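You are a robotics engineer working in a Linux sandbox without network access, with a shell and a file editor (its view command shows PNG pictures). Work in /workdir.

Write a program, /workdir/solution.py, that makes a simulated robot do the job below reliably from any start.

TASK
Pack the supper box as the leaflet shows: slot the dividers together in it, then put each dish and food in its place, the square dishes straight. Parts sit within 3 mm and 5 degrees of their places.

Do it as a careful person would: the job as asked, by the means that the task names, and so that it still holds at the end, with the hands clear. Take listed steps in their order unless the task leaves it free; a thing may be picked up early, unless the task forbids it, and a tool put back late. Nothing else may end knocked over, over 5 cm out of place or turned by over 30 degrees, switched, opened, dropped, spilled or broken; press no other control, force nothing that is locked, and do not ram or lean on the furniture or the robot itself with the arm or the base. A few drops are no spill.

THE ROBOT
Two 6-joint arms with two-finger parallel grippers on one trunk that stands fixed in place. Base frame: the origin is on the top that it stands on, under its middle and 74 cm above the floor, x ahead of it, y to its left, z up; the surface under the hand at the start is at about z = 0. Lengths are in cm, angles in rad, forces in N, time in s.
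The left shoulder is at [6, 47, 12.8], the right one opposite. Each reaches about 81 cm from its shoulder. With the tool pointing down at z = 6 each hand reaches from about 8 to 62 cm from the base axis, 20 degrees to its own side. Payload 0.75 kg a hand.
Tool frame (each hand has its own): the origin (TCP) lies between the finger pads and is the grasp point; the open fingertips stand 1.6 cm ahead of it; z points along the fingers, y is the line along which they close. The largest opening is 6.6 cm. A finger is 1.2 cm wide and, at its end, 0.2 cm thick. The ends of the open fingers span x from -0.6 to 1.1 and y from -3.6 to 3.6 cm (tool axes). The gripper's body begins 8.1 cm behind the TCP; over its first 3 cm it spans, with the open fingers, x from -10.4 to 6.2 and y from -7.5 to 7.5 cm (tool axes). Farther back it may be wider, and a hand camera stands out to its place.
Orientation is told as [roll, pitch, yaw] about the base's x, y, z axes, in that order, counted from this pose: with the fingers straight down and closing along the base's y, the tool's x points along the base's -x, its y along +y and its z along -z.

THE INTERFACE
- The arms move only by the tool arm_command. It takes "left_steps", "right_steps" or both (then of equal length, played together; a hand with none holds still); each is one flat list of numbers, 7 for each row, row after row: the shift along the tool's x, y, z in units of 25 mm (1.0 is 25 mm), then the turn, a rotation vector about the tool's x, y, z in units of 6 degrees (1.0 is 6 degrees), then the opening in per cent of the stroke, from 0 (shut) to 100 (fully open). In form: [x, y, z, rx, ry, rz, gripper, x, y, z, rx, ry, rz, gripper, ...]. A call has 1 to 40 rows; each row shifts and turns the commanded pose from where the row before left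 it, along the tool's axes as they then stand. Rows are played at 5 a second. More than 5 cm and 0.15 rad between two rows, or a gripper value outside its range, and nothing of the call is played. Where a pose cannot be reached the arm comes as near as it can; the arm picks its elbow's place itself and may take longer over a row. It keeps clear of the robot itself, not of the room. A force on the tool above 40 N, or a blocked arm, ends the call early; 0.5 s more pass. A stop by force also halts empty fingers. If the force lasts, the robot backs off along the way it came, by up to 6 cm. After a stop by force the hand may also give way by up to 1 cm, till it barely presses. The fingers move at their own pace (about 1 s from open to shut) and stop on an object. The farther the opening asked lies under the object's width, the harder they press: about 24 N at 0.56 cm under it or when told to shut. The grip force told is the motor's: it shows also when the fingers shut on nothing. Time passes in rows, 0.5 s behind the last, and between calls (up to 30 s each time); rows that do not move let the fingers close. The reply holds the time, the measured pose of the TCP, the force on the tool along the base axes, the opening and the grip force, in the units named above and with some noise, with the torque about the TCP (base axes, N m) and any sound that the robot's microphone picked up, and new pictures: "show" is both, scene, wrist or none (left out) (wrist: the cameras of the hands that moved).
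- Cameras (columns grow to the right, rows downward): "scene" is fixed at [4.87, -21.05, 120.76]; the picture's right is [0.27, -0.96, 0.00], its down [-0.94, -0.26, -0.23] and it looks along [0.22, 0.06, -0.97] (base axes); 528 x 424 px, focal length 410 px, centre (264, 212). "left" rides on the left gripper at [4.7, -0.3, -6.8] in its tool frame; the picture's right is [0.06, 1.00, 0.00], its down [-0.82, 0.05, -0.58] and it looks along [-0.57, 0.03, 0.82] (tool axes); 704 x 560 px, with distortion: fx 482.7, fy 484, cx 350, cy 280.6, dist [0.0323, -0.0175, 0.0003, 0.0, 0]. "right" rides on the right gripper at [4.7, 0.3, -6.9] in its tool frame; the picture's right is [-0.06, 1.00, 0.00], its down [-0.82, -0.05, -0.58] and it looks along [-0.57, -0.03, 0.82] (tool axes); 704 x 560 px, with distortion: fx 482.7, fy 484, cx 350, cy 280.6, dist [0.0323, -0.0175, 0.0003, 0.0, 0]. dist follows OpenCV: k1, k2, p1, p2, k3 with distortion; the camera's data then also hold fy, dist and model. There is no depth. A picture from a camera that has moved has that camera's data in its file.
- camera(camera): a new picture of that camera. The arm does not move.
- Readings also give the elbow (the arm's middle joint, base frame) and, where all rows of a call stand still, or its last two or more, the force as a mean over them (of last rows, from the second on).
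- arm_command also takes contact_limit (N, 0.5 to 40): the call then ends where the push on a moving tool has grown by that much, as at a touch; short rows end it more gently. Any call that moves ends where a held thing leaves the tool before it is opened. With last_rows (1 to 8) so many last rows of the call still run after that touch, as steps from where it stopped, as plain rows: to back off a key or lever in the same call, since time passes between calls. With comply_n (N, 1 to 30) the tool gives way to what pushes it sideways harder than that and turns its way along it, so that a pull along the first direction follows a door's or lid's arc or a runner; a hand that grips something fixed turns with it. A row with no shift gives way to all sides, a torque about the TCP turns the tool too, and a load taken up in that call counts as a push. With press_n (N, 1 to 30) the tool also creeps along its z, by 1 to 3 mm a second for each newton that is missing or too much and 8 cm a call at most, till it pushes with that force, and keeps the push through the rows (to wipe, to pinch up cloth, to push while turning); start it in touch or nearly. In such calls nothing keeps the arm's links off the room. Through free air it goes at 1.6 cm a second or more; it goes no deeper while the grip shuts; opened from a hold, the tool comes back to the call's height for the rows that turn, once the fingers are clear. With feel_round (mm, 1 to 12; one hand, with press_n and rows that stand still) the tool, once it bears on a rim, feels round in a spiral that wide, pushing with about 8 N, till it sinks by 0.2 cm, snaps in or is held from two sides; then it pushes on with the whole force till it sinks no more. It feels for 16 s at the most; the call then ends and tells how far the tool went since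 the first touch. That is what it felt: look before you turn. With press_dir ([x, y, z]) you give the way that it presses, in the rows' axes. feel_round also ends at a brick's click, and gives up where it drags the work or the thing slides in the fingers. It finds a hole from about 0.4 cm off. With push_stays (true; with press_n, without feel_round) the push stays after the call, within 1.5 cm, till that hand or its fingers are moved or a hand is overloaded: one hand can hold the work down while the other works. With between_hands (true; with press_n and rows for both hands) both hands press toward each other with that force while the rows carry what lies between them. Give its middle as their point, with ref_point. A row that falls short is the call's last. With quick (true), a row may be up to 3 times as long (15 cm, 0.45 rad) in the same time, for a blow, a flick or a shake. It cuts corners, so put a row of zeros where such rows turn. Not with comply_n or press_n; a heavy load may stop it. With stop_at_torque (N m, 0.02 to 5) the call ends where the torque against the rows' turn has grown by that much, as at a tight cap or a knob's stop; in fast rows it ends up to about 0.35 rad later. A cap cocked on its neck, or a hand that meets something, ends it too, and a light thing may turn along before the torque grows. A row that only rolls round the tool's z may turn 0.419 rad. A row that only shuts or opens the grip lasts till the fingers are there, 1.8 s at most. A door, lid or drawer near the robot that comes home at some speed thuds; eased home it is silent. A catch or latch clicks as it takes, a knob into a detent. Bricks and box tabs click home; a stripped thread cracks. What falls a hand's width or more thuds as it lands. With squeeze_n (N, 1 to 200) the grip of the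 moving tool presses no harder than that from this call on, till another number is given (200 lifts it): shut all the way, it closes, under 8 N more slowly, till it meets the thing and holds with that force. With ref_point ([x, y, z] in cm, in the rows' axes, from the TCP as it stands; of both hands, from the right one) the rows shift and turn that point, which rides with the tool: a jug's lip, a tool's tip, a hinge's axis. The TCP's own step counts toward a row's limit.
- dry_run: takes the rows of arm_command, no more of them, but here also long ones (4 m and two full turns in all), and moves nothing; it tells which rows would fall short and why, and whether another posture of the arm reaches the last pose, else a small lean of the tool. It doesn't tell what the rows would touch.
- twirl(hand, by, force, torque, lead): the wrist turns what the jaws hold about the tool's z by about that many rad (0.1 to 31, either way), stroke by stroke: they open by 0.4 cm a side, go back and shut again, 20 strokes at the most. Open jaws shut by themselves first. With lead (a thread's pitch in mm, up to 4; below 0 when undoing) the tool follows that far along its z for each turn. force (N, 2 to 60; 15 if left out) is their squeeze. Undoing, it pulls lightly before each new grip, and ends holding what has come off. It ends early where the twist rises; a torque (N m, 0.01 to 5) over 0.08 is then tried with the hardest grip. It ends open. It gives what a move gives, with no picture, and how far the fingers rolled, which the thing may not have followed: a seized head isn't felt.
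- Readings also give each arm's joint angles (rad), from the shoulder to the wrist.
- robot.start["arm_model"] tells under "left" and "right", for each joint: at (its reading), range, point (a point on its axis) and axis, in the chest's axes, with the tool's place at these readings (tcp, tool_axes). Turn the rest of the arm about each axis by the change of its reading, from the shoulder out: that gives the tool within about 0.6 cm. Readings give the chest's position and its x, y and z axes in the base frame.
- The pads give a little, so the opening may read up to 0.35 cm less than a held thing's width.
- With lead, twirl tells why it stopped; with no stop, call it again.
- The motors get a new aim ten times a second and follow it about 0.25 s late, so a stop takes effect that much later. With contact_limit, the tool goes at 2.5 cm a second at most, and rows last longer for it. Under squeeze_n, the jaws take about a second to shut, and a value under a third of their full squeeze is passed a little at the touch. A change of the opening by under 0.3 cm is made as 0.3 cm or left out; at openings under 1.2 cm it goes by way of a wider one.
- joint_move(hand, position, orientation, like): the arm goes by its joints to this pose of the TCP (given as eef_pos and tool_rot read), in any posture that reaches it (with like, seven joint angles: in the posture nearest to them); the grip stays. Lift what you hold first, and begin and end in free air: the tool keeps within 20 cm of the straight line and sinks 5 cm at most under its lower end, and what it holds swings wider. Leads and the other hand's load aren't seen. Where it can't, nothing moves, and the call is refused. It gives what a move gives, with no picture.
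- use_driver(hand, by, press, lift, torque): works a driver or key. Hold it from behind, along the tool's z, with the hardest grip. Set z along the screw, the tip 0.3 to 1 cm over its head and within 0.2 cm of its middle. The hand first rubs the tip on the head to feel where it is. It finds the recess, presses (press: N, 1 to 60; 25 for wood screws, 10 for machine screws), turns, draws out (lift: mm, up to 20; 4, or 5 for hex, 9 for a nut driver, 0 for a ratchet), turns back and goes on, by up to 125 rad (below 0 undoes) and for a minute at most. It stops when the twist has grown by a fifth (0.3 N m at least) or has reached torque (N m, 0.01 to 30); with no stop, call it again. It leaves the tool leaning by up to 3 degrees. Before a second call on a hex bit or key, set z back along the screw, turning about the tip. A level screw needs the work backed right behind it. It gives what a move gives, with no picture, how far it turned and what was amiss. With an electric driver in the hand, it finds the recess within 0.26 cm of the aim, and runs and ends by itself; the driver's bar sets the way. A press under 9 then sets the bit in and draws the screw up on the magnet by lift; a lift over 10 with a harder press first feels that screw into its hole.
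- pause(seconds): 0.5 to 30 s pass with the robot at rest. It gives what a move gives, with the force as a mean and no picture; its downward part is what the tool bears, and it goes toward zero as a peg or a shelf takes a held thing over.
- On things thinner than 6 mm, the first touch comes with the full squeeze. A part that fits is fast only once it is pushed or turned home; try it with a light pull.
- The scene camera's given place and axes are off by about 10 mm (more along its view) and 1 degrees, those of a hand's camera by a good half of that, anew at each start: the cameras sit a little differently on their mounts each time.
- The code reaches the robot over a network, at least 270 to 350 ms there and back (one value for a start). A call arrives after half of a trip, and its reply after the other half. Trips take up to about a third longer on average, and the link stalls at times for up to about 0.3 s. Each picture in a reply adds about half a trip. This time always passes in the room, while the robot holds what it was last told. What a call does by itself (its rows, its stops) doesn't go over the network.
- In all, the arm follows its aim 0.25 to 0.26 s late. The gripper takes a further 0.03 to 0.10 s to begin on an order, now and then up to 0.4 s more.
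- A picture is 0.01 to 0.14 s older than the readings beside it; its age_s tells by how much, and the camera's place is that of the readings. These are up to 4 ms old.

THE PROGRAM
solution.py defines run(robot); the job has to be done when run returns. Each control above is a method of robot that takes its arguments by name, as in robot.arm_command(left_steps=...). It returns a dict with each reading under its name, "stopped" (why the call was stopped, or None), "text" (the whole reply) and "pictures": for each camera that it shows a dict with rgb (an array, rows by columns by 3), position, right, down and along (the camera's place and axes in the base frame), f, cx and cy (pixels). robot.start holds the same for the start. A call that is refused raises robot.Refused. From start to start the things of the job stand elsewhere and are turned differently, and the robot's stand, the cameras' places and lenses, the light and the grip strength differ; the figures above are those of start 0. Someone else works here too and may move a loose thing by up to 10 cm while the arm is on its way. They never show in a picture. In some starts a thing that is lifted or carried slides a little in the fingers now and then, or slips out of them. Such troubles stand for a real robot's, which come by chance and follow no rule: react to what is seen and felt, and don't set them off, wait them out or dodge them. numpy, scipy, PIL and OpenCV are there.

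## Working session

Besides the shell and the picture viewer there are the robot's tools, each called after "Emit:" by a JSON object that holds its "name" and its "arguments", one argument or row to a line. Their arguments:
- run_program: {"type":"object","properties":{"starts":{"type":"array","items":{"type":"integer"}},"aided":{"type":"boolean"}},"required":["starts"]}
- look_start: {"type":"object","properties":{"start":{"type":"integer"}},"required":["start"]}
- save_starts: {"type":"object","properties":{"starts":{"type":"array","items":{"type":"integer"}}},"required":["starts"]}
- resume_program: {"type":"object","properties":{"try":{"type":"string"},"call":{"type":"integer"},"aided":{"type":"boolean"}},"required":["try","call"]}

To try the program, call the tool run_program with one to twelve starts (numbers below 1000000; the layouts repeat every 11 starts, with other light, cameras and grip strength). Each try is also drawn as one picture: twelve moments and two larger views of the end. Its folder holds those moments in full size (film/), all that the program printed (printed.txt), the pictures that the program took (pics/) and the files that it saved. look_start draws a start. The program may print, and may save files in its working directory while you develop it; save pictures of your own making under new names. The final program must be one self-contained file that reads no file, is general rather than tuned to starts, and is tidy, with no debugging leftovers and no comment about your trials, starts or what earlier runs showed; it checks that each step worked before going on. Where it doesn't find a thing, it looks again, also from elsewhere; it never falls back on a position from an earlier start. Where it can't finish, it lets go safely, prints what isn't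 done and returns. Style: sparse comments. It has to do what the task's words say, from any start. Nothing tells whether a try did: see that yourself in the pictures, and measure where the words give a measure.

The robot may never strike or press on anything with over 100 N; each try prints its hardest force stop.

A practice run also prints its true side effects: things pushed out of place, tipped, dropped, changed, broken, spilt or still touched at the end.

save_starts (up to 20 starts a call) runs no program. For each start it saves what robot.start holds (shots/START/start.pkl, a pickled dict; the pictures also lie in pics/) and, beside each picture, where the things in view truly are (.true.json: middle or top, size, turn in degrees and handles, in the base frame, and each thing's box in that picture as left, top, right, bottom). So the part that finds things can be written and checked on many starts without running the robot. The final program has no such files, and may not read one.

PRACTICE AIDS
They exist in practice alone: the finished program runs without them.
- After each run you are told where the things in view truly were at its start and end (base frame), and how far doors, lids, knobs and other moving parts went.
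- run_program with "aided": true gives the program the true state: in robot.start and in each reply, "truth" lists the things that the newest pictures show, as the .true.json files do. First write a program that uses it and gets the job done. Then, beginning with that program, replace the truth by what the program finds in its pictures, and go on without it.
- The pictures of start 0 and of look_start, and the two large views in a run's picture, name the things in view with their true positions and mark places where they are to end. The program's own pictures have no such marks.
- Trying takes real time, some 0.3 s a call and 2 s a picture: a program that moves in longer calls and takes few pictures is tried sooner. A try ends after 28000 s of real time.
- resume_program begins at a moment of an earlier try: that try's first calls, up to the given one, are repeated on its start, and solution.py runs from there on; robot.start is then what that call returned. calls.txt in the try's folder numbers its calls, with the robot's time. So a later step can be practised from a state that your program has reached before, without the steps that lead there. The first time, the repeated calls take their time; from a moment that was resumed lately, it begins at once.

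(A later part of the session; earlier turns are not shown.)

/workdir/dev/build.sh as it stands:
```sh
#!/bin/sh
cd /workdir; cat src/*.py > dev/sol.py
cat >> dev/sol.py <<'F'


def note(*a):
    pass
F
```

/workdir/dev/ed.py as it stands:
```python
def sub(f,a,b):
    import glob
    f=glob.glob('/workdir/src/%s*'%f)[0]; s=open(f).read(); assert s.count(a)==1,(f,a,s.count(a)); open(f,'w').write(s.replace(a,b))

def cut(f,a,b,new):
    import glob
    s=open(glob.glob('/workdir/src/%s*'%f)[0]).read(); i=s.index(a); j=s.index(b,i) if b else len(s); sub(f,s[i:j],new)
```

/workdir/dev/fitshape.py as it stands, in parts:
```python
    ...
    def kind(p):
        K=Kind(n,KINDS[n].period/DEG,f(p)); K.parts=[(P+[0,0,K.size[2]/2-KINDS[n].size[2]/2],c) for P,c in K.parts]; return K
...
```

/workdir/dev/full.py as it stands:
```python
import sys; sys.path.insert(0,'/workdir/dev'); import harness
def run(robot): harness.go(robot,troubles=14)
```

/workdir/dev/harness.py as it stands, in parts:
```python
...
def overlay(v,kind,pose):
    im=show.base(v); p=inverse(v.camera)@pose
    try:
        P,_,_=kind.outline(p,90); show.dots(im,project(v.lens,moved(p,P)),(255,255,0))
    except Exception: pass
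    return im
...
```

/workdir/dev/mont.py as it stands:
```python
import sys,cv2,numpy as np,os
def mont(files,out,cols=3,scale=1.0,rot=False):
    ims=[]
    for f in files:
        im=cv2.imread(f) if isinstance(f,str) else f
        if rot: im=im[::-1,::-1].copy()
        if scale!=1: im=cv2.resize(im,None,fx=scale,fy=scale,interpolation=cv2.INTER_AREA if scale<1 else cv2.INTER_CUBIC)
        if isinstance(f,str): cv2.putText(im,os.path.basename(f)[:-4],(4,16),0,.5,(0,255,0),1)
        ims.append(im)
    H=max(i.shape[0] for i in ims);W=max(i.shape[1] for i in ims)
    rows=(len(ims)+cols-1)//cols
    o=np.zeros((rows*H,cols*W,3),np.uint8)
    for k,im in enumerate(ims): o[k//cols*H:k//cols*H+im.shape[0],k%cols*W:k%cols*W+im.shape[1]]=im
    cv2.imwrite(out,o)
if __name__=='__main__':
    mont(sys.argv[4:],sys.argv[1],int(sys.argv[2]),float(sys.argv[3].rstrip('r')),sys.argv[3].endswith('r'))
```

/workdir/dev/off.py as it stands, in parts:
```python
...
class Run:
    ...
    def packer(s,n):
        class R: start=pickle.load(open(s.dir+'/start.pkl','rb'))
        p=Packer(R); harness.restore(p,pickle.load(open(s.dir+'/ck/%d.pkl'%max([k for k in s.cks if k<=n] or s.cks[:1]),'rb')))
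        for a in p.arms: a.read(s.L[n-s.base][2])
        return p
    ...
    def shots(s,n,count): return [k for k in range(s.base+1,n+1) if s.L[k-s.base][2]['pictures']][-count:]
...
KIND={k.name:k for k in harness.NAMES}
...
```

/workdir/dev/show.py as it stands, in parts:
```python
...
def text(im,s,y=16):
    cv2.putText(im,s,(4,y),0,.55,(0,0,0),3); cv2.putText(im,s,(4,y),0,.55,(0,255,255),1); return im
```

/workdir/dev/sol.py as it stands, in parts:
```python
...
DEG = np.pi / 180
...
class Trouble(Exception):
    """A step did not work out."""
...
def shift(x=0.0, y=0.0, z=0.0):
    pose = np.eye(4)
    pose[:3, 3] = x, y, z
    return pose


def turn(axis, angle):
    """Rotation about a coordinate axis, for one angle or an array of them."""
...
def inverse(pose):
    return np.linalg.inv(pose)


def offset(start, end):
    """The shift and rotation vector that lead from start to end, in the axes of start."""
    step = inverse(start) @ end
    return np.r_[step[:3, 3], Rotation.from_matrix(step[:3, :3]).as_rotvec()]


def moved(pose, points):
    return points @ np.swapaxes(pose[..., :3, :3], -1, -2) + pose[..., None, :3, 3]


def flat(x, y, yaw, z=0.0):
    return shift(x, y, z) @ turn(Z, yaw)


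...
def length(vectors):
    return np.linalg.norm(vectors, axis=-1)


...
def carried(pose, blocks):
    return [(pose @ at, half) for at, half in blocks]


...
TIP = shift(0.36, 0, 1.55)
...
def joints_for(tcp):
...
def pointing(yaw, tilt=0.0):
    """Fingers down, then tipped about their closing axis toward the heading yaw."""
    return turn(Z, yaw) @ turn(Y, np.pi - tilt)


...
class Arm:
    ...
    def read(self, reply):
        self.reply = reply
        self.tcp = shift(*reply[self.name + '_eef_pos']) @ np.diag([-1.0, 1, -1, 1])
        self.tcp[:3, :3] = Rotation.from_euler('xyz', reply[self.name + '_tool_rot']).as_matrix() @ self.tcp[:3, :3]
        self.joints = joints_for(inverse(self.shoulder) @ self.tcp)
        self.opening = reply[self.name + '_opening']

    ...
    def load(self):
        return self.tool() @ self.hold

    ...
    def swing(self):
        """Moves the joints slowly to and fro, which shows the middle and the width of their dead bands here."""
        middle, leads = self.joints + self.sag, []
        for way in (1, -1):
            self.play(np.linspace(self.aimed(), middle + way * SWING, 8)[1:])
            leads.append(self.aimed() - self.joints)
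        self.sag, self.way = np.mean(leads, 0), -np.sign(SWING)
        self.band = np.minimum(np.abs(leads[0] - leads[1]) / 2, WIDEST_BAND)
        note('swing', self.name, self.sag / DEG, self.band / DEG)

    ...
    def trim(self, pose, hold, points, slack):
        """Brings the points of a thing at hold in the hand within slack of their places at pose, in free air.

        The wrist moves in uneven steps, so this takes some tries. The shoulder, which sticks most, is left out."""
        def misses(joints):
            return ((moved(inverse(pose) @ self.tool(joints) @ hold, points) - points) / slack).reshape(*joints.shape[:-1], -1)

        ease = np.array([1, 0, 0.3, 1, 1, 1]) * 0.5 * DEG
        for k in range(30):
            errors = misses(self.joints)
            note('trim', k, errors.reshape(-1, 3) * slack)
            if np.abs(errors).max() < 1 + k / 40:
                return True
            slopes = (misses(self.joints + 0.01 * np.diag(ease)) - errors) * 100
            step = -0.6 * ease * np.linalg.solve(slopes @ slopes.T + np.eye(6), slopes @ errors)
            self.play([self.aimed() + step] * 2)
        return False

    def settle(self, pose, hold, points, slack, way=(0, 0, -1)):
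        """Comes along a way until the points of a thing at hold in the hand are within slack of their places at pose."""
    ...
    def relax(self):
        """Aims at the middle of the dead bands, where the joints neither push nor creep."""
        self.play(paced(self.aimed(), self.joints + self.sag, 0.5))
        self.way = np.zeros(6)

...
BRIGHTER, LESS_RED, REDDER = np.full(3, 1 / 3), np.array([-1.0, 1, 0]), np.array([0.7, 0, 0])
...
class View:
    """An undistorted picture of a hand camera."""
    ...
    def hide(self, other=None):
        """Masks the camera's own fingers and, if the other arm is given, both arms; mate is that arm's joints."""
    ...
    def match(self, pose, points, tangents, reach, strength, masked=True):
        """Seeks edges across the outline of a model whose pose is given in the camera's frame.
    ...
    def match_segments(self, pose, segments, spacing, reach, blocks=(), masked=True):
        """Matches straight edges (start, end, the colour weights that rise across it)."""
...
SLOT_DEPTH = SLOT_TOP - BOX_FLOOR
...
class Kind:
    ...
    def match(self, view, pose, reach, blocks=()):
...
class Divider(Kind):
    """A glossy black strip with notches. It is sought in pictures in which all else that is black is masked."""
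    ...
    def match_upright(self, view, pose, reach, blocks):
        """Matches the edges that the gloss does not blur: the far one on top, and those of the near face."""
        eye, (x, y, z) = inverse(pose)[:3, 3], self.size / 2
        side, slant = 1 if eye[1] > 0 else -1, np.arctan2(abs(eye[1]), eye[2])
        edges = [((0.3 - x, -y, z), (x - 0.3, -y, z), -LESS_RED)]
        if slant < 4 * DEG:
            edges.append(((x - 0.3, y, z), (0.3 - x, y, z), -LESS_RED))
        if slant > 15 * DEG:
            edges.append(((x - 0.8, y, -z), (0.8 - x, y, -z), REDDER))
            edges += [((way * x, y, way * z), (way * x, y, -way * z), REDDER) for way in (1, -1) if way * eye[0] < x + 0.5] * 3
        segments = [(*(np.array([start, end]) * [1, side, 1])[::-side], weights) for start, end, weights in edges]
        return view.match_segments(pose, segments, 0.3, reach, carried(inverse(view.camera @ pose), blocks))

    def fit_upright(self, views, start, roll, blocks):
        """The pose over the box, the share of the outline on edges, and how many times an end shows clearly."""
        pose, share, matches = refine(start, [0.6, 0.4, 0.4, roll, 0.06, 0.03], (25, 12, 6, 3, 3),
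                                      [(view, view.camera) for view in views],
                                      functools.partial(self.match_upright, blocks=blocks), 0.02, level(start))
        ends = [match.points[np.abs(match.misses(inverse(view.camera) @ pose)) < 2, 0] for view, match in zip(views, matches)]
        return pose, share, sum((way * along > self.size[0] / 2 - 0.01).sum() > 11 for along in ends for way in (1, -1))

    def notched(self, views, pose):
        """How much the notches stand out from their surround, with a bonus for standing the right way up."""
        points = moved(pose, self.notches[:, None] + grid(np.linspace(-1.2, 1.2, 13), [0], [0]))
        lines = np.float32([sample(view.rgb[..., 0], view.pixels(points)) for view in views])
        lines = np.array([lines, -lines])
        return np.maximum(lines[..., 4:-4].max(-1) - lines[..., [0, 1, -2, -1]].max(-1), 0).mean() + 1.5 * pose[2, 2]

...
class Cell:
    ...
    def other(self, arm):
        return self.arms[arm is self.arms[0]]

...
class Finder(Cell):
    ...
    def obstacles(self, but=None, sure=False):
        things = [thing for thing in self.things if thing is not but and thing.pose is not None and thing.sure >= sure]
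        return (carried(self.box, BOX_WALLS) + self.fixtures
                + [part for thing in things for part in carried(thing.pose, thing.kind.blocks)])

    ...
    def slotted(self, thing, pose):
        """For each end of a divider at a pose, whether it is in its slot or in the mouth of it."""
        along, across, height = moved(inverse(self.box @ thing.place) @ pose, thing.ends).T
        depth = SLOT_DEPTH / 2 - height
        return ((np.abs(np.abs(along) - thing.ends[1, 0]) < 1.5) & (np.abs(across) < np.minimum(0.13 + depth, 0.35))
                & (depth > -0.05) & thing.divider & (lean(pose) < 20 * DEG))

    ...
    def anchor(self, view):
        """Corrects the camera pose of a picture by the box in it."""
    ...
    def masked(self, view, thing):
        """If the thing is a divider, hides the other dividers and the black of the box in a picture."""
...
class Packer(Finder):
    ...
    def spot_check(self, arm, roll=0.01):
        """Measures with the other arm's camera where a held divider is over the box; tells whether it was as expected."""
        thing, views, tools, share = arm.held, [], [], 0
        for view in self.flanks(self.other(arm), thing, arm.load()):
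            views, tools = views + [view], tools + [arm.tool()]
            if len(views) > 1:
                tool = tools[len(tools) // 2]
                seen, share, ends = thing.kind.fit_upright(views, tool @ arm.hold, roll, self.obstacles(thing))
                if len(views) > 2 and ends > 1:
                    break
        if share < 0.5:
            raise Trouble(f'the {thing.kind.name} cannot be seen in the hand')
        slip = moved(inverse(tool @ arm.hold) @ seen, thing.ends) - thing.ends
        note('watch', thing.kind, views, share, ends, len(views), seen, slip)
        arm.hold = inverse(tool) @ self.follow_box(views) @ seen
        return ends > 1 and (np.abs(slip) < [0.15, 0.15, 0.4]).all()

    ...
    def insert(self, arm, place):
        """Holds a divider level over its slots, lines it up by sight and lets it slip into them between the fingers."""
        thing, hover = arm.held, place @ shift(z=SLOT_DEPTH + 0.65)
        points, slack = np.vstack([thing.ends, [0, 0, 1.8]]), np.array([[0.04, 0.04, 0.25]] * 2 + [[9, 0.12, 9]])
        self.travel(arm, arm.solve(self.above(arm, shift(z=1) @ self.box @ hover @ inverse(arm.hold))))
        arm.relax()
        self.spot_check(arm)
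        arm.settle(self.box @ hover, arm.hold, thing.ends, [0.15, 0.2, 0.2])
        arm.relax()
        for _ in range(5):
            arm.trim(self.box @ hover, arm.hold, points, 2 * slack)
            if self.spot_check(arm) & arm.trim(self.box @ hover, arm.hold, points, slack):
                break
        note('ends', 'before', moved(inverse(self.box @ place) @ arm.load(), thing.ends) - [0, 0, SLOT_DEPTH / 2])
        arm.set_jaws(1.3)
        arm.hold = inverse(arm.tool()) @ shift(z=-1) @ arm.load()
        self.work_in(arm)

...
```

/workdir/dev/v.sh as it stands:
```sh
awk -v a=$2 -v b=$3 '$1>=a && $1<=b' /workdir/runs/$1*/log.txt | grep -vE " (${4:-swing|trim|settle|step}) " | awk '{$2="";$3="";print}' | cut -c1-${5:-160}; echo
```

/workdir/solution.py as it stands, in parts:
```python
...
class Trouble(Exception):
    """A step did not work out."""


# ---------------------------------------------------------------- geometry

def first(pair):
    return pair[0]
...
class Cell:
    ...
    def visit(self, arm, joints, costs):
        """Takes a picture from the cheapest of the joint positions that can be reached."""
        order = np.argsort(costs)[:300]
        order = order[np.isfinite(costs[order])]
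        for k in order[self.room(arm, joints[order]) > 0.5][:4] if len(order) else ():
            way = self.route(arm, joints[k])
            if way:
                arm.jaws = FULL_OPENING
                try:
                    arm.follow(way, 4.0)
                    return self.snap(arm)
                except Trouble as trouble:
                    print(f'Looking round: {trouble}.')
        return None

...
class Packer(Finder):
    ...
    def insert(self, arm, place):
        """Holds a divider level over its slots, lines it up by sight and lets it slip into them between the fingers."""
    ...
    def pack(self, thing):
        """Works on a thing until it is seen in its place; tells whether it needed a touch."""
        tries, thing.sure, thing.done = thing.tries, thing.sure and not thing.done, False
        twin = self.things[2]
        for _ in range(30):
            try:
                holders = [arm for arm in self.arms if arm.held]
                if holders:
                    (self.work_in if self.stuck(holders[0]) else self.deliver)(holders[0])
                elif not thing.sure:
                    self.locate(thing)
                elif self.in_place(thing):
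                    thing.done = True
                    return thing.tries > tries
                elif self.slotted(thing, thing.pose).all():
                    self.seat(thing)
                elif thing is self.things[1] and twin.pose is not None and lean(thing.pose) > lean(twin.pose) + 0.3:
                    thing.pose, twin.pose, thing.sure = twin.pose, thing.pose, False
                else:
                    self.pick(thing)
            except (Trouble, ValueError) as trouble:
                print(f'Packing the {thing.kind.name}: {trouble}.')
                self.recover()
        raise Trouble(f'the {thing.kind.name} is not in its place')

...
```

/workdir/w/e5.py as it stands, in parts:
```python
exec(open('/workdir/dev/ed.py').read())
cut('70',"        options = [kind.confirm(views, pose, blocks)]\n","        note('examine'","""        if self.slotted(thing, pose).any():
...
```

```bash
cd /workdir; cat > w/r109.py <<'E'
exec(open('/workdir/dev/off.py').read())
import json
from PIL import Image
R=Run('059_start109'); p=R.packer(159); L,Rt=p.arms; thing=p.things[0]
mate=L.joints.copy(); print('held',L.held and L.held.kind.name, 'opening',L.opening, mate)
def view(k,d='058_start109'):
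    f=glob.glob('/workdir/runs/%s/pics/%03d_*.png'%(d,k))[0]; c=json.load(open(f[:-3]+'json')); arm=p.arms['right' in f]
    cam=shift(*c['position']); cam[:3,:3]=Rotation.from_matrix(np.c_[c['right'],c['down'],c['along']]).as_matrix()
    arm.joints=joints_for(inverse(arm.shoulder)@cam@inverse(arm.given_mount)@inverse(TIP)); arm.opening=6.6
    v=View(arm,np.array(Image.open(f).convert('RGB'))); v.mate=mate; v.hide(p.other(arm)); v.n=k; return v
sol.note=lambda *a:None
rounds=[[151,154,156],[165,167,169,172,174,176],[187,189,193,195,197,199],[207,209,212,215,217,219],[230,232,234,236,239,241],[252,255,258,260,262],[275,277,279,281,283,286],[310,312,314,316,319],[326,328,330],[371,373,375,377,379,381],[445,447,449,452],[515,517,519,522,525,527],[590,592,594,596,599,601]]
if __name__=='__main__':
  for ks in rounds:
    V=[]
    for k in ks:
        v=view(k)
        try: p.anchor(v)
        except Exception as e: print('anchor fail',k,type(e)); continue
        V.append(p.masked(v,thing))
    best=[]
    for dz,dx,pitch in itertools.product((0,1,2.3,-1),(0,-1,1),(0,-.08,.08)):
        s=p.box@thing.place@shift(dx,0,SLOT_DEPTH+.65+dz)@turn(Y,pitch)
        seen,share,ends=thing.kind.fit_upright(V,s,.01,p.obstacles(thing)); best.append((share,ends,seen))
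        if share>.85 and ends>1: break
    share,ends,seen=max(best,key=lambda b:b[0]+.03*b[1])
    E=moved(inverse(p.box@thing.place)@seen,thing.ends)-[0,0,SLOT_DEPTH/2]
    print(ks[0],'share %.2f'%share,'ends',ends,E.ravel(),'| first start: %.2f %d'%best[0][:2],flush=True)
    mont([show.text(harness.overlay(v,thing.kind,seen),str(v.n)) for v in V],'/workdir/w/r109_%d.jpg'%ks[0],3)
E
time python3 w/r109.py
```

```text
held long divider opening 0.51 [-1.31  0.85  0.88  0.58  0.95  2.07]
151 share 0.96 ends 2 [-12.66   0.97   3.5   14.13   0.39   3.43] | first start: 0.96 2
165 share 0.83 ends 1 [-13.57  -0.08   0.99  13.23  -0.08   0.83] | first start: 0.82 1
187 share 0.82 ends 1 [-13.44  -0.06   0.7   13.36  -0.13   0.71] | first start: 0.82 1
207 share 0.78 ends 1 [-13.38   0.01   0.68  13.42   0.02   0.82] | first start: 0.77 1
230 share 0.82 ends 1 [-13.13  -0.17   0.5   13.67  -0.11   0.74] | first start: 0.82 1
252 share 0.83 ends 2 [-13.65   0.06   0.78  13.15   0.05   0.88] | first start: 0.83 2
275 share 0.78 ends 2 [-13.29  -0.05  -0.54  13.5   -0.02  -0.22] | first start: 0.77 2
310 share 0.29 ends 4 [-13.51   0.63   2.23  12.77  -0.07  -2.97] | first start: 0.13 1
326 share 0.36 ends 1 [-14.06   0.61   6.92  12.19   0.47   1.53] | first start: 0.14 1
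371 share 0.92 ends 1 [-12.35   0.02  -2.96  13.76   0.51   3.08] | first start: 0.91 1
445 share 0.86 ends 1 [-12.87   0.32   0.98  13.9   -0.19   2.12] | first start: 0.85 1
515 share 0.74 ends 0 [-14.06  -0.08  -0.62  12.72   0.69   0.13] | first start: 0.70 1
anchor fail 590 <class 'AttributeError'>
anchor fail 596 <class 'AttributeError'>
590 share 0.80 ends 0 [-13.45  -0.02  -0.66  13.33   0.39   0.13] | first start: 0.43 0
real	1m33.450s
user	1m33.126s
sys	0m0.428s
```

```bash
cd /workdir; grep -h ' watch long divider\| watch short divider' runs/05[4569]_*/log.txt | awk '$7 ~ /^[0-9]+$/ && $9 !~ /^</ {print}' | head -0; grep -H ' watch \(long\|short\) divider' runs/05[4569]_*/log.txt | awk '$10 ~ /^</ {k=$5" ends="($8>3?4:$8)" views="$9; c[k]++} END{for(k in c) print k,c[k]}' | sort; echo; grep -H ' trim 29 ' runs/05[0-9]_*/log.txt | cut -c1-170; sh dev/v.sh 059_start117 200 420 'swing|settle|step|anchor|trim|press|miss' 200
```

```text
long ends=0 views=6 1
long ends=1 views=6 16
long ends=2 views=3 44
long ends=2 views=4 31
long ends=2 views=5 8
long ends=2 views=6 1
long ends=3 views=3 13
long ends=3 views=4 4
long ends=4 views=3 8
short ends=0 views=6 8
short ends=1 views=6 36
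short ends=2 views=3 84
short ends=2 views=4 51
short ends=2 views=5 58
short ends=2 views=6 1
short ends=3 views=3 4
short ends=3 views=4 3
short ends=4 views=3 4

runs/050_start69/log.txt:183 t459 r589 trim 29 [[0.09 0.04 0.15] [0.09 0.05 0.18] [0.09 0.06 0.17]]
runs/050_start71/log.txt:156 t412 r543 trim 29 [[-0.04 -0.13 -0.26] [-0.04 -0.05 0.12] [-0.09 -0.17 -0.07]]
runs/050_start71/log.txt:231 t570 r737 trim 29 [[ 0.06 0.02 -0.24] [ 0.05 0.05 0.65] [-0.06 -0.15 0.2 ]]
runs/051_start69/log.txt:303 t744 r601 trim 29 [[ 0.07 0.08 0.01] [ 0.07 0.06 0.08] [ 0.06 -0.08 0.04]]
runs/056_start88/log.txt:168 t431 r422 trim 29 [[-0. 0.07 -0.1 ] [-0. 0.15 0.21] [-0.05 0.1 0.05]]
runs/056_start90/log.txt:380 t910 r827 trim 29 [[-0.04 -0. -0.07] [-0.05 -0.13 -0.21] [-0.02 -0.09 -0.14]]
202   examine short divider 0.96 <45.26 25.23 2.40 y-86.6 t0.5> TRUE d[ 0.05 -0.08 -0. ] y0.2 t0
202   choose short divider 4.14 inf left 50.04 [0.54 0. 0.25] 0.60
207   take short divider 0.98 1.00 <45.33 25.22 2.36 y-86.5 t0.5> [ 0.01 0.06 -0.04 -0. 0.01 0. ] TRUE d[ 0.04 -0.15 0.04] y0.0 t0
211   gripped 0.50 0.60 [ 0.03 0.01 0.16 -0. -0. -0.01]
212   deliver short divider left 2.32 0.32
224   watch short divider 0.77 2 4 <25.20 -15.16 9.78 y-17.5 t2.1> [[-0.11 -0.01 0.07] [-0.11 -0.14 0.09]] TRUE d[ 0.05 -0.03 0.02] y1.0 t2
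239   watch short divider 0.61 1 6 <26.51 -14.39 6.93 y-15.4 t0.6> [[ 0.1 -0.05 0.03] [ 0.1 -0.03 -0.01]] TRUE d[ 0.03 -0.05 0.07] y0.9 t1
264   watch short divider 0.80 3 4 <26.35 -14.34 6.92 y-15.2 t0.5> [[-0.09 0.03 0.02] [-0.09 0.05 0.09]] TRUE d[ 0.08 -0.08 -0.02] y0.8 t0
267   ends before [[-8.88 0.02 0.73] [ 8.92 -0.01 0.59]]
277   watch short divider 0.69 3 4 <26.41 -14.32 5.47 y-15.6 t1.5> [[-0.04 -0.15 -0.24] [-0.04 -0.12 -0.19]] TRUE d[ 0.05 -0.09 -0.07] y0.0 t1
277   ends after [[ 8.86 0.01 -0.45] [-8.93 0.01 -0.58]] [ True True]
298   examine short divider 1.08 <26.44 -14.30 3.46 y164.4 t1.2> TRUE d[ 0.03 -0.06 -0.06] y0.1 t1
298   seat 1.59 1.15
298   over 0.02 right 0.00 <-4.60 1.59 4.20 y180.0 t180.0>
322   examine short divider 1.02 <25.97 -14.20 2.42 y164.6 t0.1> TRUE d[-0.41 0.04 -0.02] y-0.1 t0
329   examine short divider 0.98 <40.90 24.94 2.42 y-86.4 t0.6> TRUE d[ 0. -0.1 -0.02] y-0.1 t0
329   choose short divider 1.19 inf left 15.12 [-0.18 0. 0.02] 0.60
334   take short divider 0.70 1.00 <40.93 24.90 2.45 y-86.3 t0.5> [ 0.04 0.03 0.03 -0. -0. 0. ] TRUE d[-0.04 -0.13 -0.05] y-0.2 t0
338   gripped 0.53 0.60 [-0.07 -0.05 0.22 -0. 0. 0. ]
339   deliver short divider left 1.58 0.24
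349   watch short divider 0.87 2 3 <28.30 -5.59 9.08 y164.1 t0.5> [[ 0. 0.09 -0.24] [ 0. -0.03 -0.17]] TRUE d[-0.09 0.07 0.02] y0.4 t0
358   watch short divider 0.79 2 3 <28.84 -5.54 6.83 y164.5 t0.8> [[-0.05 0.07 -0.05] [-0.05 0.02 0.05]] TRUE d[ 0.05 -0. 0.07] y0.0 t0
363   ends before [[-8.86 -0. 0.65] [ 8.94 -0.04 0.82]]
375   watch short divider 0.74 2 5 <28.70 -5.48 5.65 y164.6 t1.1> [[ 0.08 -0.14 -0.21] [ 0.08 -0.04 -0.35]] TRUE d[-0.05 0.06 0.05] y-0.1 t2
375   ends after [[-8.79 0. -0.29] [ 9.01 0.05 -0.33]] [ True True]
395   examine short divider 1.07 <28.93 -5.61 3.62 y164.8 t1.8> TRUE d[ 0.1 -0.05 0.08] y-0.3 t2
395   seat 2.47 1.40
395   over 0.04 right 0.00 <4.60 2.47 4.20 y-180.0 t180.0>
418   examine short divider 1.03 <28.85 -5.54 2.45 y164.6 t1.5> TRUE d[0.12 0.09 0.05] y-0.1 t2
```

View /workdir/w/r109_230.jpg

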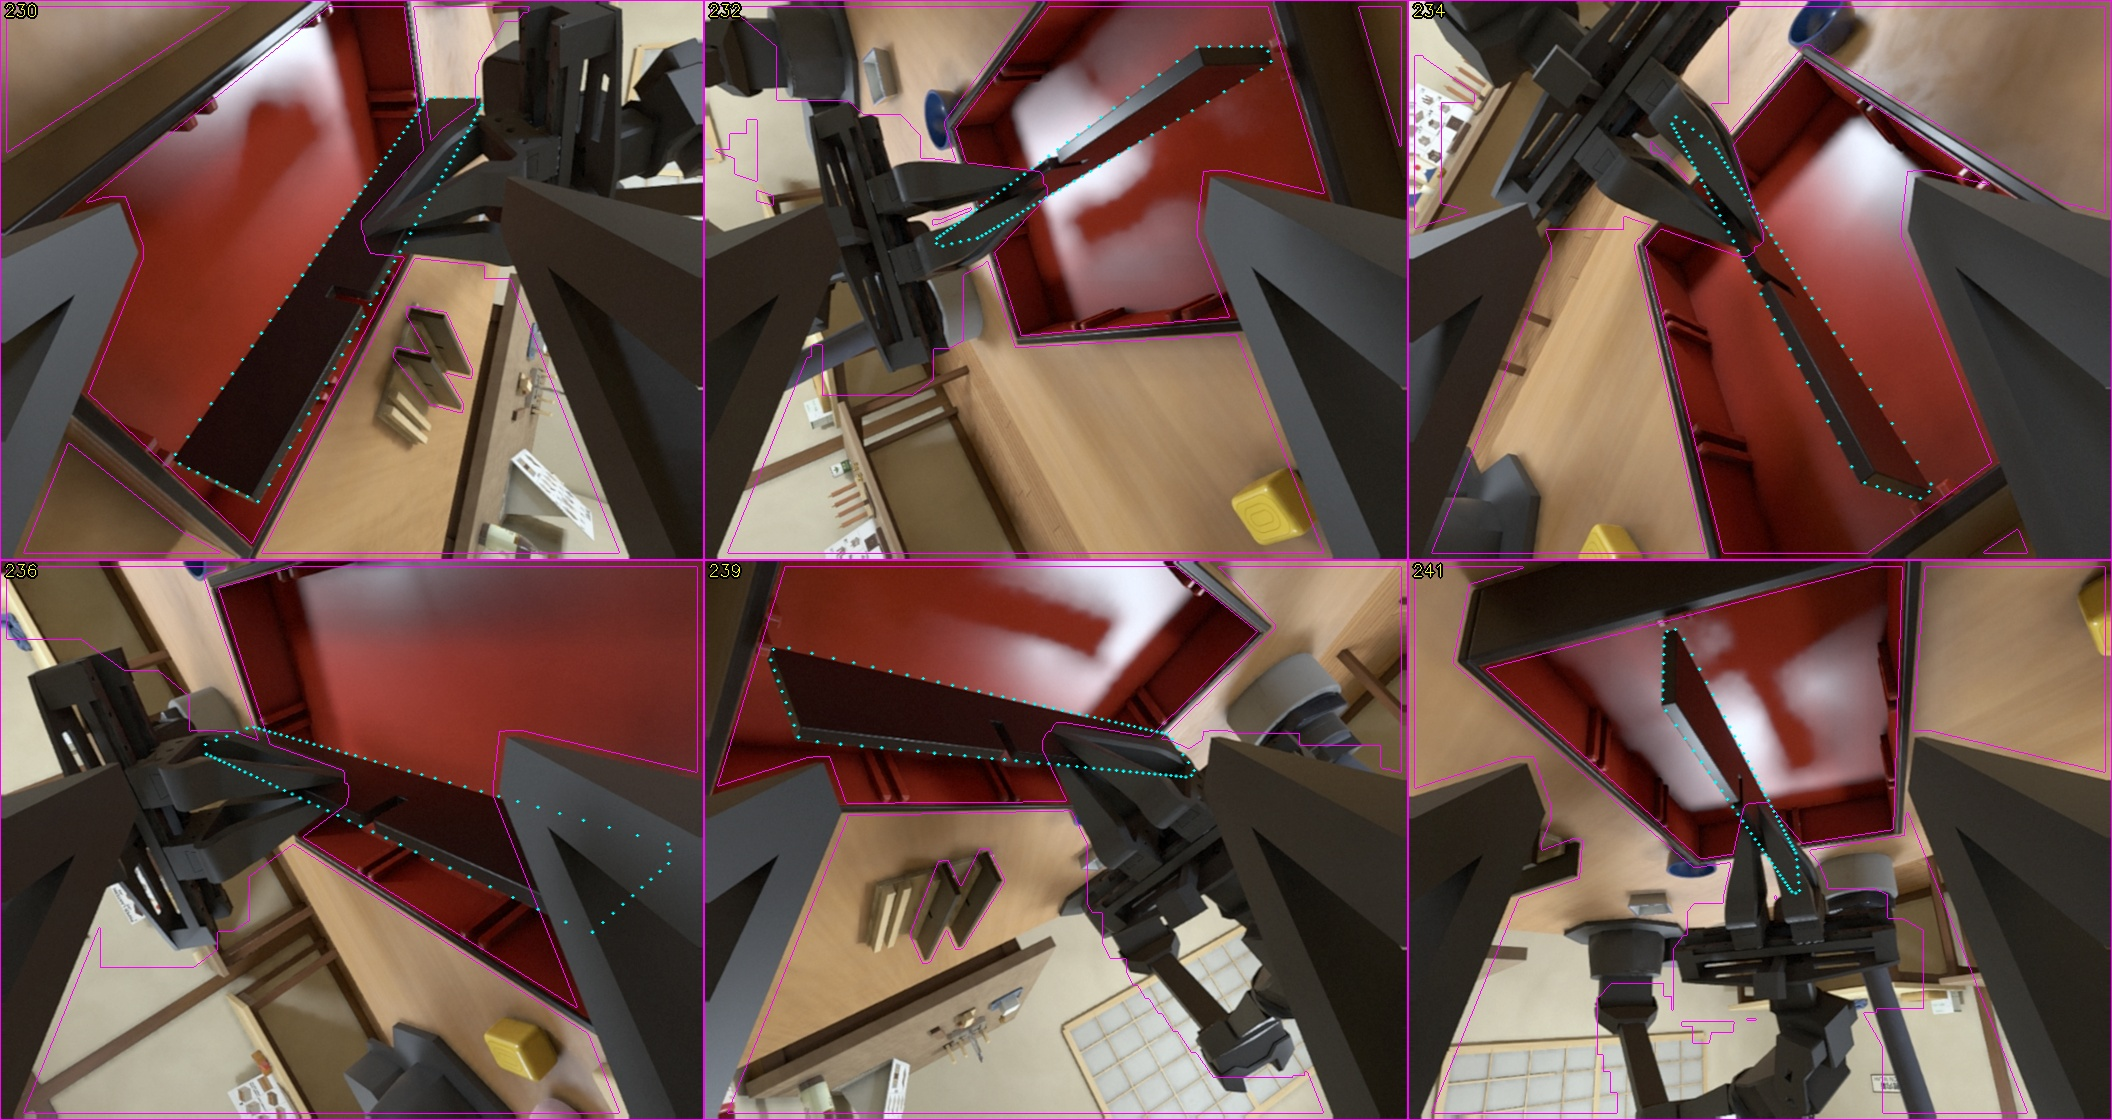

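```bash
cd /workdir; cat > w/mk_up.py <<'E'
exec(open('/workdir/dev/off.py').read())
import re
from multiprocessing import Pool
sol.note=lambda *a:None
def one(d):
    name=os.path.basename(d); R=Run(name); out=[]; lines=open(d+'/log.txt').readlines()
    for i,l in enumerate(lines):
        m=re.match(r'(\d+) \S+ \S+ watch (long|short) divider (\S+) (\d+) (\d+) <(\S+) (\S+) (\S+) y(\S+) t(\S+)> (.*?) TRUE d\[(.*?)\] y(\S+) t(\d+)',l)
        if not m: continue
        n=int(m[1]); cnt=int(m[5]); after=' ends after ' in ''.join(lines[i+1:i+2])
        try:
            p=R.packer(n); arm=[a for a in p.arms if a.held]
            if not arm: continue
            arm=arm[0]; thing=arm.held; V=[]; T=None
            for k in R.shots(n,cnt):
                v=R.view(p,k); p.anchor(v); v=p.masked(v,thing)
                V.append((cv2.imencode('.png',v.rgb)[1],np.packbits(v.hidden),v.camera,v.lens,v.arm.gain))
            seen=flat(float(m[6]),float(m[7]),float(m[9])*DEG,float(m[8]))
            true=seen@shift(*map(float,m[12].split()))@turn(Z,float(m[13])*DEG)
            B=[t for r in R.L[:n-R.base+1] for t in r[2].get('truth') or [] if t['name']=='lacquer supper box'][-1]
            D=[t for t in R.L[n-R.base][2].get('truth') or [] if t['name']==thing.kind.name]
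            tb=flat(*B['centre'][:2],B['yaw']*DEG); tb=tb@turn(Z,np.pi*(tb[:2,0]@p.box[:2,0]<0)); M=p.box@inverse(tb)
            t=min(D,key=lambda t:length(moved(M,np.array([t['centre']]))[0]-seen[:3,3])); tp=M@flat(*t['centre'][:2],t['yaw']*DEG,t['centre'][2])
            tp=tp@turn(Z,np.pi*(tp[:2,0]@seen[:2,0]<0))
            out.append(dict(run=name,n=n,kind=thing.kind.name,V=V,true=tp,tilt=t['tilt'],seen=seen,after=after,blocks=p.obstacles(thing),log=(float(m[3]),int(m[4]))))
        except Exception as e: print(name,n,type(e),e)
    pickle.dump(out,open('/workdir/w/up/%s.pkl'%name,'wb')); return len(out)
os.makedirs('/workdir/w/up',exist_ok=True)
print(sum(Pool(2).map(one,sorted(glob.glob('/workdir/runs/05[4569]_*')),1)))
E
df -h /workdir | tail -1; time python3 w/mk_up.py; du -sh w/up
```

```text
/dev/vda        252G   33G   49G  41% /
375
845M	w/up
real	0m56.929s
user	1m45.233s
sys	0m3.088s
```

```bash
cd /workdir; cat > w/ev_up.py <<'E'
exec(open('/workdir/dev/off.py').read())
from multiprocessing import Pool
cv2.setNumThreads(1)
def views(c): return [V((cv2.imdecode(r,1),np.unpackbits(h).reshape(560,704),cam,lens,g)) for r,h,cam,lens,g in c['V']]
def variant(mode):
    def match_upright(self, view, pose, reach, blocks):
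        eye, (x, y, z) = inverse(pose)[:3, 3], self.size / 2
        side, slant = 1 if eye[1] > 0 else -1, np.arctan2(abs(eye[1]), eye[2])
        edges = [((0.3 - x, -y, z), (x - 0.3, -y, z), -LESS_RED)]
        if slant < 4 * DEG:
            edges.append(((x - 0.3, y, z), (0.3 - x, y, z), -LESS_RED))
        if slant > 15 * DEG:
            edges.append(((x - 0.8, y, -z), (0.8 - x, y, -z), REDDER))
            edges += [((way * x, y, way * z), (way * x, y, -way * z), REDDER) for way in (1, -1) if way * eye[0] < x + 0.5] * 3
            if mode:
                edges += [((way * x, -y, way * z), (way * x, -y, -way * z), -LESS_RED if mode in (1,3) else REDDER) for way in (1, -1) if way * eye[0] >= x + 0.5] * (3 if mode<3 else 2)
        segments = [(*(np.array([start, end]) * [1, side, 1])[::-side], weights) for start, end, weights in edges]
        return view.match_segments(pose, segments, 0.3, reach, carried(inverse(view.camera @ pose), blocks))
    return match_upright
MODES=[int(a) for a in sys.argv[1:]]
def one(f):
    out=[]; rng=np.random.default_rng(1)
    for c in pickle.load(open(f,'rb')):
        W=views(c); kind=KIND[c['kind']]; start=c['seen']@shift(*rng.normal(0,[.2,.08,.12])); row=[]
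        for mode in MODES:
            Divider.match_upright=variant(mode)
            for cnt in range(3,len(W)+1):
                seen,share,ends=kind.fit_upright(W[:cnt],start,.05 if c['after'] else .01,c['blocks'])
                if ends>1: break
            else:
                if len(W)<3: seen,share,ends,cnt=start,0,0,0
            row.append([*(inverse(c['true'])@seen)[:3,3],share,ends,cnt])
        out.append((c['run'],c['n'],c['kind'],c['after'],np.array(row)))
    return out
if __name__=='__main__':
    O=sum(Pool(2).map(one,sorted(glob.glob('/workdir/w/up/*.pkl')),1),[]); pickle.dump(O,open('/workdir/w/up_res.pkl','wb'))
    for kind in ('long divider','short divider'):
        A=np.array([o[4] for o in O if o[2]==kind])
        for j,m in enumerate(MODES):
            e=np.abs(A[:,j,:3]); print(kind,len(A),'mode',m,'rms',np.sqrt((e**2).mean(0)).round(3).tolist(),'along>.15: %d >.25: %d max %.2f'%((e[:,0]>.15).sum(),(e[:,0]>.25).sum(),e[:,0].max()),'share %.2f min %.2f'%(A[:,j,3].mean(),A[:,j,3].min()),'ends<2: %d'%(A[:,j,4]<2).sum(),'views %.2f'%A[:,j,5].mean())
E
time python3 w/ev_up.py 0 1 2
```

```text
long divider 126 mode 0 rms [0.133, 0.069, 0.07] along>.15: 19 >.25: 6 max 0.66 share 0.87 min 0.65 ends<2: 20 views 3.82
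long divider 126 mode 1 rms [0.094, 0.066, 0.094] along>.15: 14 >.25: 1 max 0.25 share 0.88 min 0.71 ends<2: 0 views 3.01
long divider 126 mode 2 rms [0.114, 0.068, 0.099] along>.15: 25 >.25: 4 max 0.26 share 0.87 min 0.70 ends<2: 0 views 3.01
short divider 249 mode 0 rms [0.09, 0.054, 0.072] along>.15: 26 >.25: 1 max 0.33 share 0.79 min 0.52 ends<2: 47 views 4.22
short divider 249 mode 1 rms [0.085, 0.059, 0.094] along>.15: 16 >.25: 0 max 0.24 share 0.83 min 0.60 ends<2: 1 views 3.01
short divider 249 mode 2 rms [0.102, 0.062, 0.099] along>.15: 32 >.25: 1 max 0.36 share 0.82 min 0.59 ends<2: 2 views 3.01
real	1m39.027s
user	3m12.591s
sys	0m0.419s
```

```bash
cd /workdir; cat > w/ev_up2.py <<'E'
exec(open('/workdir/w/ev_up.py').read().split("MODES=")[0])
def one(f):
    out=[]; rng=np.random.default_rng(1)
    for c in pickle.load(open(f,'rb')):
        W=views(c); kind=KIND[c['kind']]; start=c['seen']@shift(*rng.normal(0,[.2,.08,.12])); row=[]
        if len(W)<3: continue
        eyes=np.array([(inverse(c['true'])@v.camera)[:3,3] for v in W]); s=np.sign(eyes[:,0].mean())
        for mode,cnt in ((0,3),(0,4),(0,6),(1,3),(1,4),(1,6)):
            Divider.match_upright=variant(mode)
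            seen,share,ends=kind.fit_upright(W[:cnt],start,.05 if c['after'] else .01,c['blocks'])
            e=(inverse(c['true'])@seen)[:3,3]*[s,1,1]; row.append([*e,share,ends,len(W),(eyes[:cnt,0]*s>kind.size[0]/2+.5).sum(),abs(np.arcsin(seen[2,0]))/DEG])
        out.append((c['run'],c['n'],c['kind'],c['after'],np.array(row)))
    return out
O=sum(Pool(2).map(one,sorted(glob.glob('/workdir/w/up/*.pkl')),1),[]); pickle.dump(O,open('/workdir/w/up_res2.pkl','wb'))
for kind in ('long divider','short divider'):
  for lo in (3,5):
    A=np.array([o[4] for o in O if o[2]==kind and (o[4][0,5]>=5)==(lo==5)])
    for j,m in enumerate(((0,3),(0,4),(0,6),(1,3),(1,4),(1,6))):
        e=A[:,j,:3]; print(kind,'nviews',lo,len(A),m,'mean',e.mean(0).round(3).tolist(),'sd',e.std(0).round(3).tolist(),'max',np.abs(e).max(0).round(2).tolist())
E
time python3 w/ev_up2.py
```

```text
long divider nviews 3 100 (0, 3) mean [-0.032, 0.016, -0.05] sd [0.111, 0.07, 0.066] max [0.37, 0.37, 0.28]
long divider nviews 3 100 (0, 4) mean [-0.027, 0.011, -0.04] sd [0.117, 0.072, 0.054] max [0.59, 0.37, 0.25]
long divider nviews 3 100 (0, 6) mean [-0.027, 0.011, -0.04] sd [0.117, 0.072, 0.054] max [0.59, 0.37, 0.25]
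long divider nviews 3 100 (1, 3) mean [-0.061, 0.015, -0.053] sd [0.068, 0.065, 0.063] max [0.25, 0.21, 0.31]
long divider nviews 3 100 (1, 4) mean [-0.056, 0.009, -0.043] sd [0.063, 0.065, 0.049] max [0.22, 0.21, 0.2]
long divider nviews 3 100 (1, 6) mean [-0.056, 0.009, -0.043] sd [0.063, 0.065, 0.049] max [0.22, 0.21, 0.2]
long divider nviews 5 26 (0, 3) mean [0.012, -0.006, -0.075] sd [0.203, 0.06, 0.096] max [0.74, 0.14, 0.29]
long divider nviews 5 26 (0, 4) mean [-0.014, -0.016, -0.069] sd [0.201, 0.062, 0.085] max [0.75, 0.14, 0.27]
long divider nviews 5 26 (0, 6) mean [0.009, 0.009, -0.046] sd [0.175, 0.052, 0.065] max [0.66, 0.12, 0.19]
long divider nviews 5 26 (1, 3) mean [-0.043, 0.008, -0.085] sd [0.094, 0.062, 0.097] max [0.25, 0.18, 0.31]
long divider nviews 5 26 (1, 4) mean [-0.039, -0.007, -0.071] sd [0.083, 0.06, 0.084] max [0.21, 0.15, 0.26]
long divider nviews 5 26 (1, 6) mean [-0.041, 0.013, -0.049] sd [0.075, 0.056, 0.065] max [0.21, 0.14, 0.2]
short divider nviews 3 146 (0, 3) mean [0.0, -0.006, -0.015] sd [0.095, 0.054, 0.066] max [0.31, 0.15, 0.26]
short divider nviews 3 146 (0, 4) mean [-0.003, -0.006, -0.009] sd [0.084, 0.053, 0.059] max [0.23, 0.14, 0.26]
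short divider nviews 3 146 (0, 6) mean [-0.003, -0.006, -0.009] sd [0.084, 0.053, 0.059] max [0.23, 0.14, 0.26]
short divider nviews 3 146 (1, 3) mean [-0.055, -0.001, -0.029] sd [0.07, 0.053, 0.062] max [0.24, 0.17, 0.23]
short divider nviews 3 146 (1, 4) mean [-0.052, -0.004, -0.021] sd [0.07, 0.052, 0.056] max [0.22, 0.14, 0.23]
short divider nviews 3 146 (1, 6) mean [-0.052, -0.004, -0.021] sd [0.07, 0.052, 0.056] max [0.22, 0.14, 0.23]
short divider nviews 5 103 (0, 3) mean [-0.018, 0.014, -0.063] sd [0.133, 0.071, 0.116] max [0.58, 0.22, 0.58]
short divider nviews 5 103 (0, 4) mean [-0.018, 0.01, -0.056] sd [0.114, 0.066, 0.105] max [0.46, 0.2, 0.36]
short divider nviews 5 103 (0, 6) mean [-0.01, 0.008, -0.038] sd [0.095, 0.055, 0.077] max [0.33, 0.18, 0.27]
short divider nviews 5 103 (1, 3) mean [-0.037, 0.02, -0.066] sd [0.068, 0.062, 0.102] max [0.18, 0.16, 0.47]
short divider nviews 5 103 (1, 4) mean [-0.037, 0.014, -0.059] sd [0.066, 0.058, 0.095] max [0.18, 0.15, 0.37]
short divider nviews 5 103 (1, 6) mean [-0.036, 0.012, -0.042] sd [0.062, 0.053, 0.072] max [0.17, 0.13, 0.3]
real	2m27.336s
user	4m45.783s
sys	0m0.498s
```

```bash
cd /workdir; cp -r src w/src_058; cat > /tmp/e.py <<'E'
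exec(open('/workdir/dev/ed.py').read())
sub('50','''        """Matches the edges that the gloss does not blur: the far one on top, and those of the near face."""''',
'''        """Matches the edges that the gloss does not blur: those of the near face, and the far ones of the other faces."""''')
sub('50','''            edges += [((way * x, y, way * z), (way * x, y, -way * z), REDDER) for way in (1, -1) if way * eye[0] < x + 0.5] * 3
''','''            for way in (1, -1):
                along, across, weights = (x, y, REDDER) if way * eye[0] < x + 0.5 else (x - 0.07, -y, -LESS_RED)
                edges += [((way * along, across, way * z), (way * along, across, -way * z), weights)] * 3
''')
sub('50',"self.size[0] / 2 - 0.01).sum() > 11","self.size[0] / 2 - 0.2).sum() > 11")
sub('50','''    def notched(self, views, pose):''','''    def fit_held(self, views, tool, hold, roll, blocks):
        """The same for a divider in a hand, in which it may have swung."""
        best = self.fit_upright(views, tool @ hold, roll, blocks)
        for swing in sorted(np.arange(-30, 31, 4), key=abs):
            if best[1] < 0.7:
                fit = self.fit_upright(views, tool @ turn(Y, swing * DEG) @ hold, roll, blocks)
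                best = fit if fit[1] > best[1] + 0.08 else best
        return best

    def notched(self, views, pose):''')
sub('80','''thing.kind.fit_upright(views, tool @ arm.hold, roll, self.obstacles(thing))
                if len(views) > 2 and ends > 1:''','''thing.kind.fit_held(views, tool, arm.hold, roll, self.obstacles(thing))
                if len(views) > 3 and ends > 1:''')
sub('20','''            if np.abs(errors).max() < 1 + k / 40:
                return True
''','''            if np.abs(errors).max() < 1 + k / 40:
                return True
            if np.abs(errors.reshape(-1, 3) * slack).max() > 1:
                raise Trouble(f'the load of the {self.name} arm is out of line')
''')
sub('80','''        arm.relax()
        self.spot_check(arm)
        arm.settle(''','''        arm.relax()
        hold = arm.hold
        self.spot_check(arm)
        if length(offset(hold, arm.hold)[3:]) > 8 * DEG:
            raise Trouble(f'the {thing.kind.name} has turned in the hand')
        arm.settle(''')
E
python3 /tmp/e.py; sh dev/build.sh
cat > w/ev_up3.py <<'E'
exec(open('/workdir/w/ev_up.py').read().split("def variant")[0])
def one(f):
    out=[]; rng=np.random.default_rng(1)
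    for c in pickle.load(open(f,'rb')):
        W=views(c); kind=KIND[c['kind']]; row=[]
        if len(W)<3: continue
        eyes=np.array([(inverse(c['true'])@v.camera)[:3,3] for v in W]); s=np.sign(eyes[:,0].mean())
        for sw in (0,rng.uniform(-25,25)):
            tool=c['seen']@shift(*rng.normal(0,[.2,.08,.12]))@pointing(0); hold=turn(Y,sw*DEG)@inverse(pointing(0))
            seen,share,ends=kind.fit_held(W[:4],tool,hold,.05 if c['after'] else .01,c['blocks'])
            e=(inverse(c['true'])@seen)[:3,3]*[s,1,1]; row.append([*e,share,ends,abs(np.arcsin(seen[2,0]))/DEG-c['tilt'],sw])
        out.append((c['run'],c['n'],c['kind'],c['after'],np.array(row)))
    return out
O=sum(Pool(2).map(one,sorted(glob.glob('/workdir/w/up/*.pkl')),1),[]); pickle.dump(O,open('/workdir/w/up_res3.pkl','wb'))
for kind in ('long divider','short divider'):
    A=np.array([o[4] for o in O if o[2]==kind])
    for j in (0,1):
        e=A[:,j,:3]; bad=(np.abs(e).max(1)>.6)|(A[:,j,5]>3)
        print(kind,len(A),j,'bad',bad.sum(),'(share>=.5: %d)'%(bad&(A[:,j,3]>=.5)).sum(),'mean',e[~bad].mean(0).round(3).tolist(),'sd',e[~bad].std(0).round(3).tolist(),'max',np.abs(e[~bad]).max(0).round(2).tolist(),'min share %.2f'%A[~bad,j,3].min(),'ends<2',(A[:,j,4]<2).sum())
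        print(A[bad,j][:12])
E
time python3 w/ev_up3.py
grep -h ' trim 0 ' runs/05[4569]_*/log.txt | sed 's/.*trim 0//; s/[][]/ /g' | awk '{m=0; for(i=1;i<=NF;i++){a=$i<0?-$i:$i; if(a>m)m=a} print m}' | sort -n | tail -8 | tr '\n' ' '
```

```text
long divider 126 0 bad 0 (share>=.5: 0) mean [0.003, 0.004, -0.043] sd [0.062, 0.062, 0.059] max [0.15, 0.19, 0.26] min share 0.72 ends<2 0
[]
long divider 126 1 bad 0 (share>=.5: 0) mean [0.007, 0.005, -0.042] sd [0.077, 0.061, 0.06] max [0.51, 0.18, 0.26] min share 0.72 ends<2 0
[]
short divider 249 0 bad 0 (share>=.5: 0) mean [0.012, -0.001, -0.025] sd [0.068, 0.052, 0.077] max [0.19, 0.16, 0.35] min share 0.60 ends<2 1
[]
short divider 249 1 bad 0 (share>=.5: 0) mean [0.013, -0.001, -0.025] sd [0.068, 0.052, 0.079] max [0.19, 0.16, 0.35] min share 0.61 ends<2 1
[]
0.49 0.49 0.51 0.51 0.51 0.51 0.52 0.58 
real	1m31.816s
user	2m59.429s
sys	0m0.376s
```

```bash
cd /workdir; cat > w/r109b.py <<'E'
__name__='x'; exec(open('/workdir/w/r109.py').read())
hold=L.hold
for ks,dz,roll in [(r,0,.01) for r in rounds[1:6]]+[(rounds[6],-1,.05),(rounds[7],2.3,.01),(rounds[8],2.3,.01),(rounds[9],0,.01),(rounds[10],0,.01)]:
    W=[]
    for k in ks[:4]:
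        v=view(k); p.anchor(v); W.append(p.masked(v,thing))
    s=p.box@thing.place@shift(0,0,SLOT_DEPTH+.65+dz)
    seen,share,ends=thing.kind.fit_held(W,s@inverse(hold),hold,roll,p.obstacles(thing))
    E=moved(inverse(p.box@thing.place)@seen,thing.ends)-[0,0,SLOT_DEPTH/2]
    print(ks[0],'share %.2f'%share,'ends',ends,E.ravel(),'pitch %.1f'%(np.arcsin(seen[2,0])/DEG),p.slotted(thing,seen),flush=True)
E
python3 w/r109b.py
```

```text
held long divider opening 0.51 [-1.31  0.85  0.88  0.58  0.95  2.07]
165 share 0.89 ends 5 [-13.56  -0.03   0.95  13.24  -0.07   0.8 ] pitch -0.3 [False False]
187 share 0.85 ends 4 [-13.4   -0.01   0.66  13.4   -0.11   0.7 ] pitch 0.1 [False False]
207 share 0.77 ends 3 [-13.36   0.04   0.69  13.43   0.02   0.82] pitch 0.3 [False False]
230 share 0.87 ends 4 [-13.24  -0.13   0.5   13.56  -0.07   0.73] pitch 0.5 [False False]
252 share 0.91 ends 5 [-13.56   0.06   0.79  13.24   0.03   0.88] pitch 0.2 [False False]
275 share 0.76 ends 4 [-13.38  -0.03  -0.53  13.42  -0.01  -0.22] pitch 0.7 [ True  True]
310 share 0.85 ends 3 [-12.56   0.41   6.88  13.27  -0.01  -0.26] pitch -15.4 [False  True]
326 share 0.64 ends 3 [-12.43   0.82   7.22  13.32  -0.    -0.18] pitch -16.0 [False  True]
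371 share 0.88 ends 3 [-12.27   0.04  -2.96  13.84   0.51   3.07] pitch 13.0 [ True False]
445 share 0.88 ends 3 [-12.76   0.31   0.96  14.01  -0.21   2.11] pitch 2.5 [False False]
```

```bash
cd /workdir; cat > /tmp/e.py <<'E'
exec(open('/workdir/dev/ed.py').read())
sub('90',"""    except Trouble as trouble:
        print(f'Giving up""","""    except MISHAPS as trouble:
        print(f'Giving up""")
sub('90',"""        except Trouble as trouble:
            print(f'The {arm.name} arm""","""        except MISHAPS as trouble:
            print(f'The {arm.name} arm""")
sub('80',"except (Trouble, ValueError) as trouble:","except MISHAPS as trouble:")
sub('70',"""            except Trouble as trouble:
                print(f'Calibrating""","""            except MISHAPS as trouble:
                print(f'Calibrating""")
sub('70',"""            except Trouble as trouble:
                print(f'Taking stock""","""            except MISHAPS as trouble:
                print(f'Taking stock""")
sub('10','''    """A step did not work out."""
''','''    """A step did not work out."""


# A picture that shows nothing of what is sought can leave a fit without data.
MISHAPS = Trouble, ValueError, IndexError, cv2.error
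''')
E
python3 /tmp/e.py; sh dev/build.sh; python3 -c "import sys; sys.path.insert(0,'dev'); import sol"; cp dev/full.py solution.py
```

```text
(no output)
```

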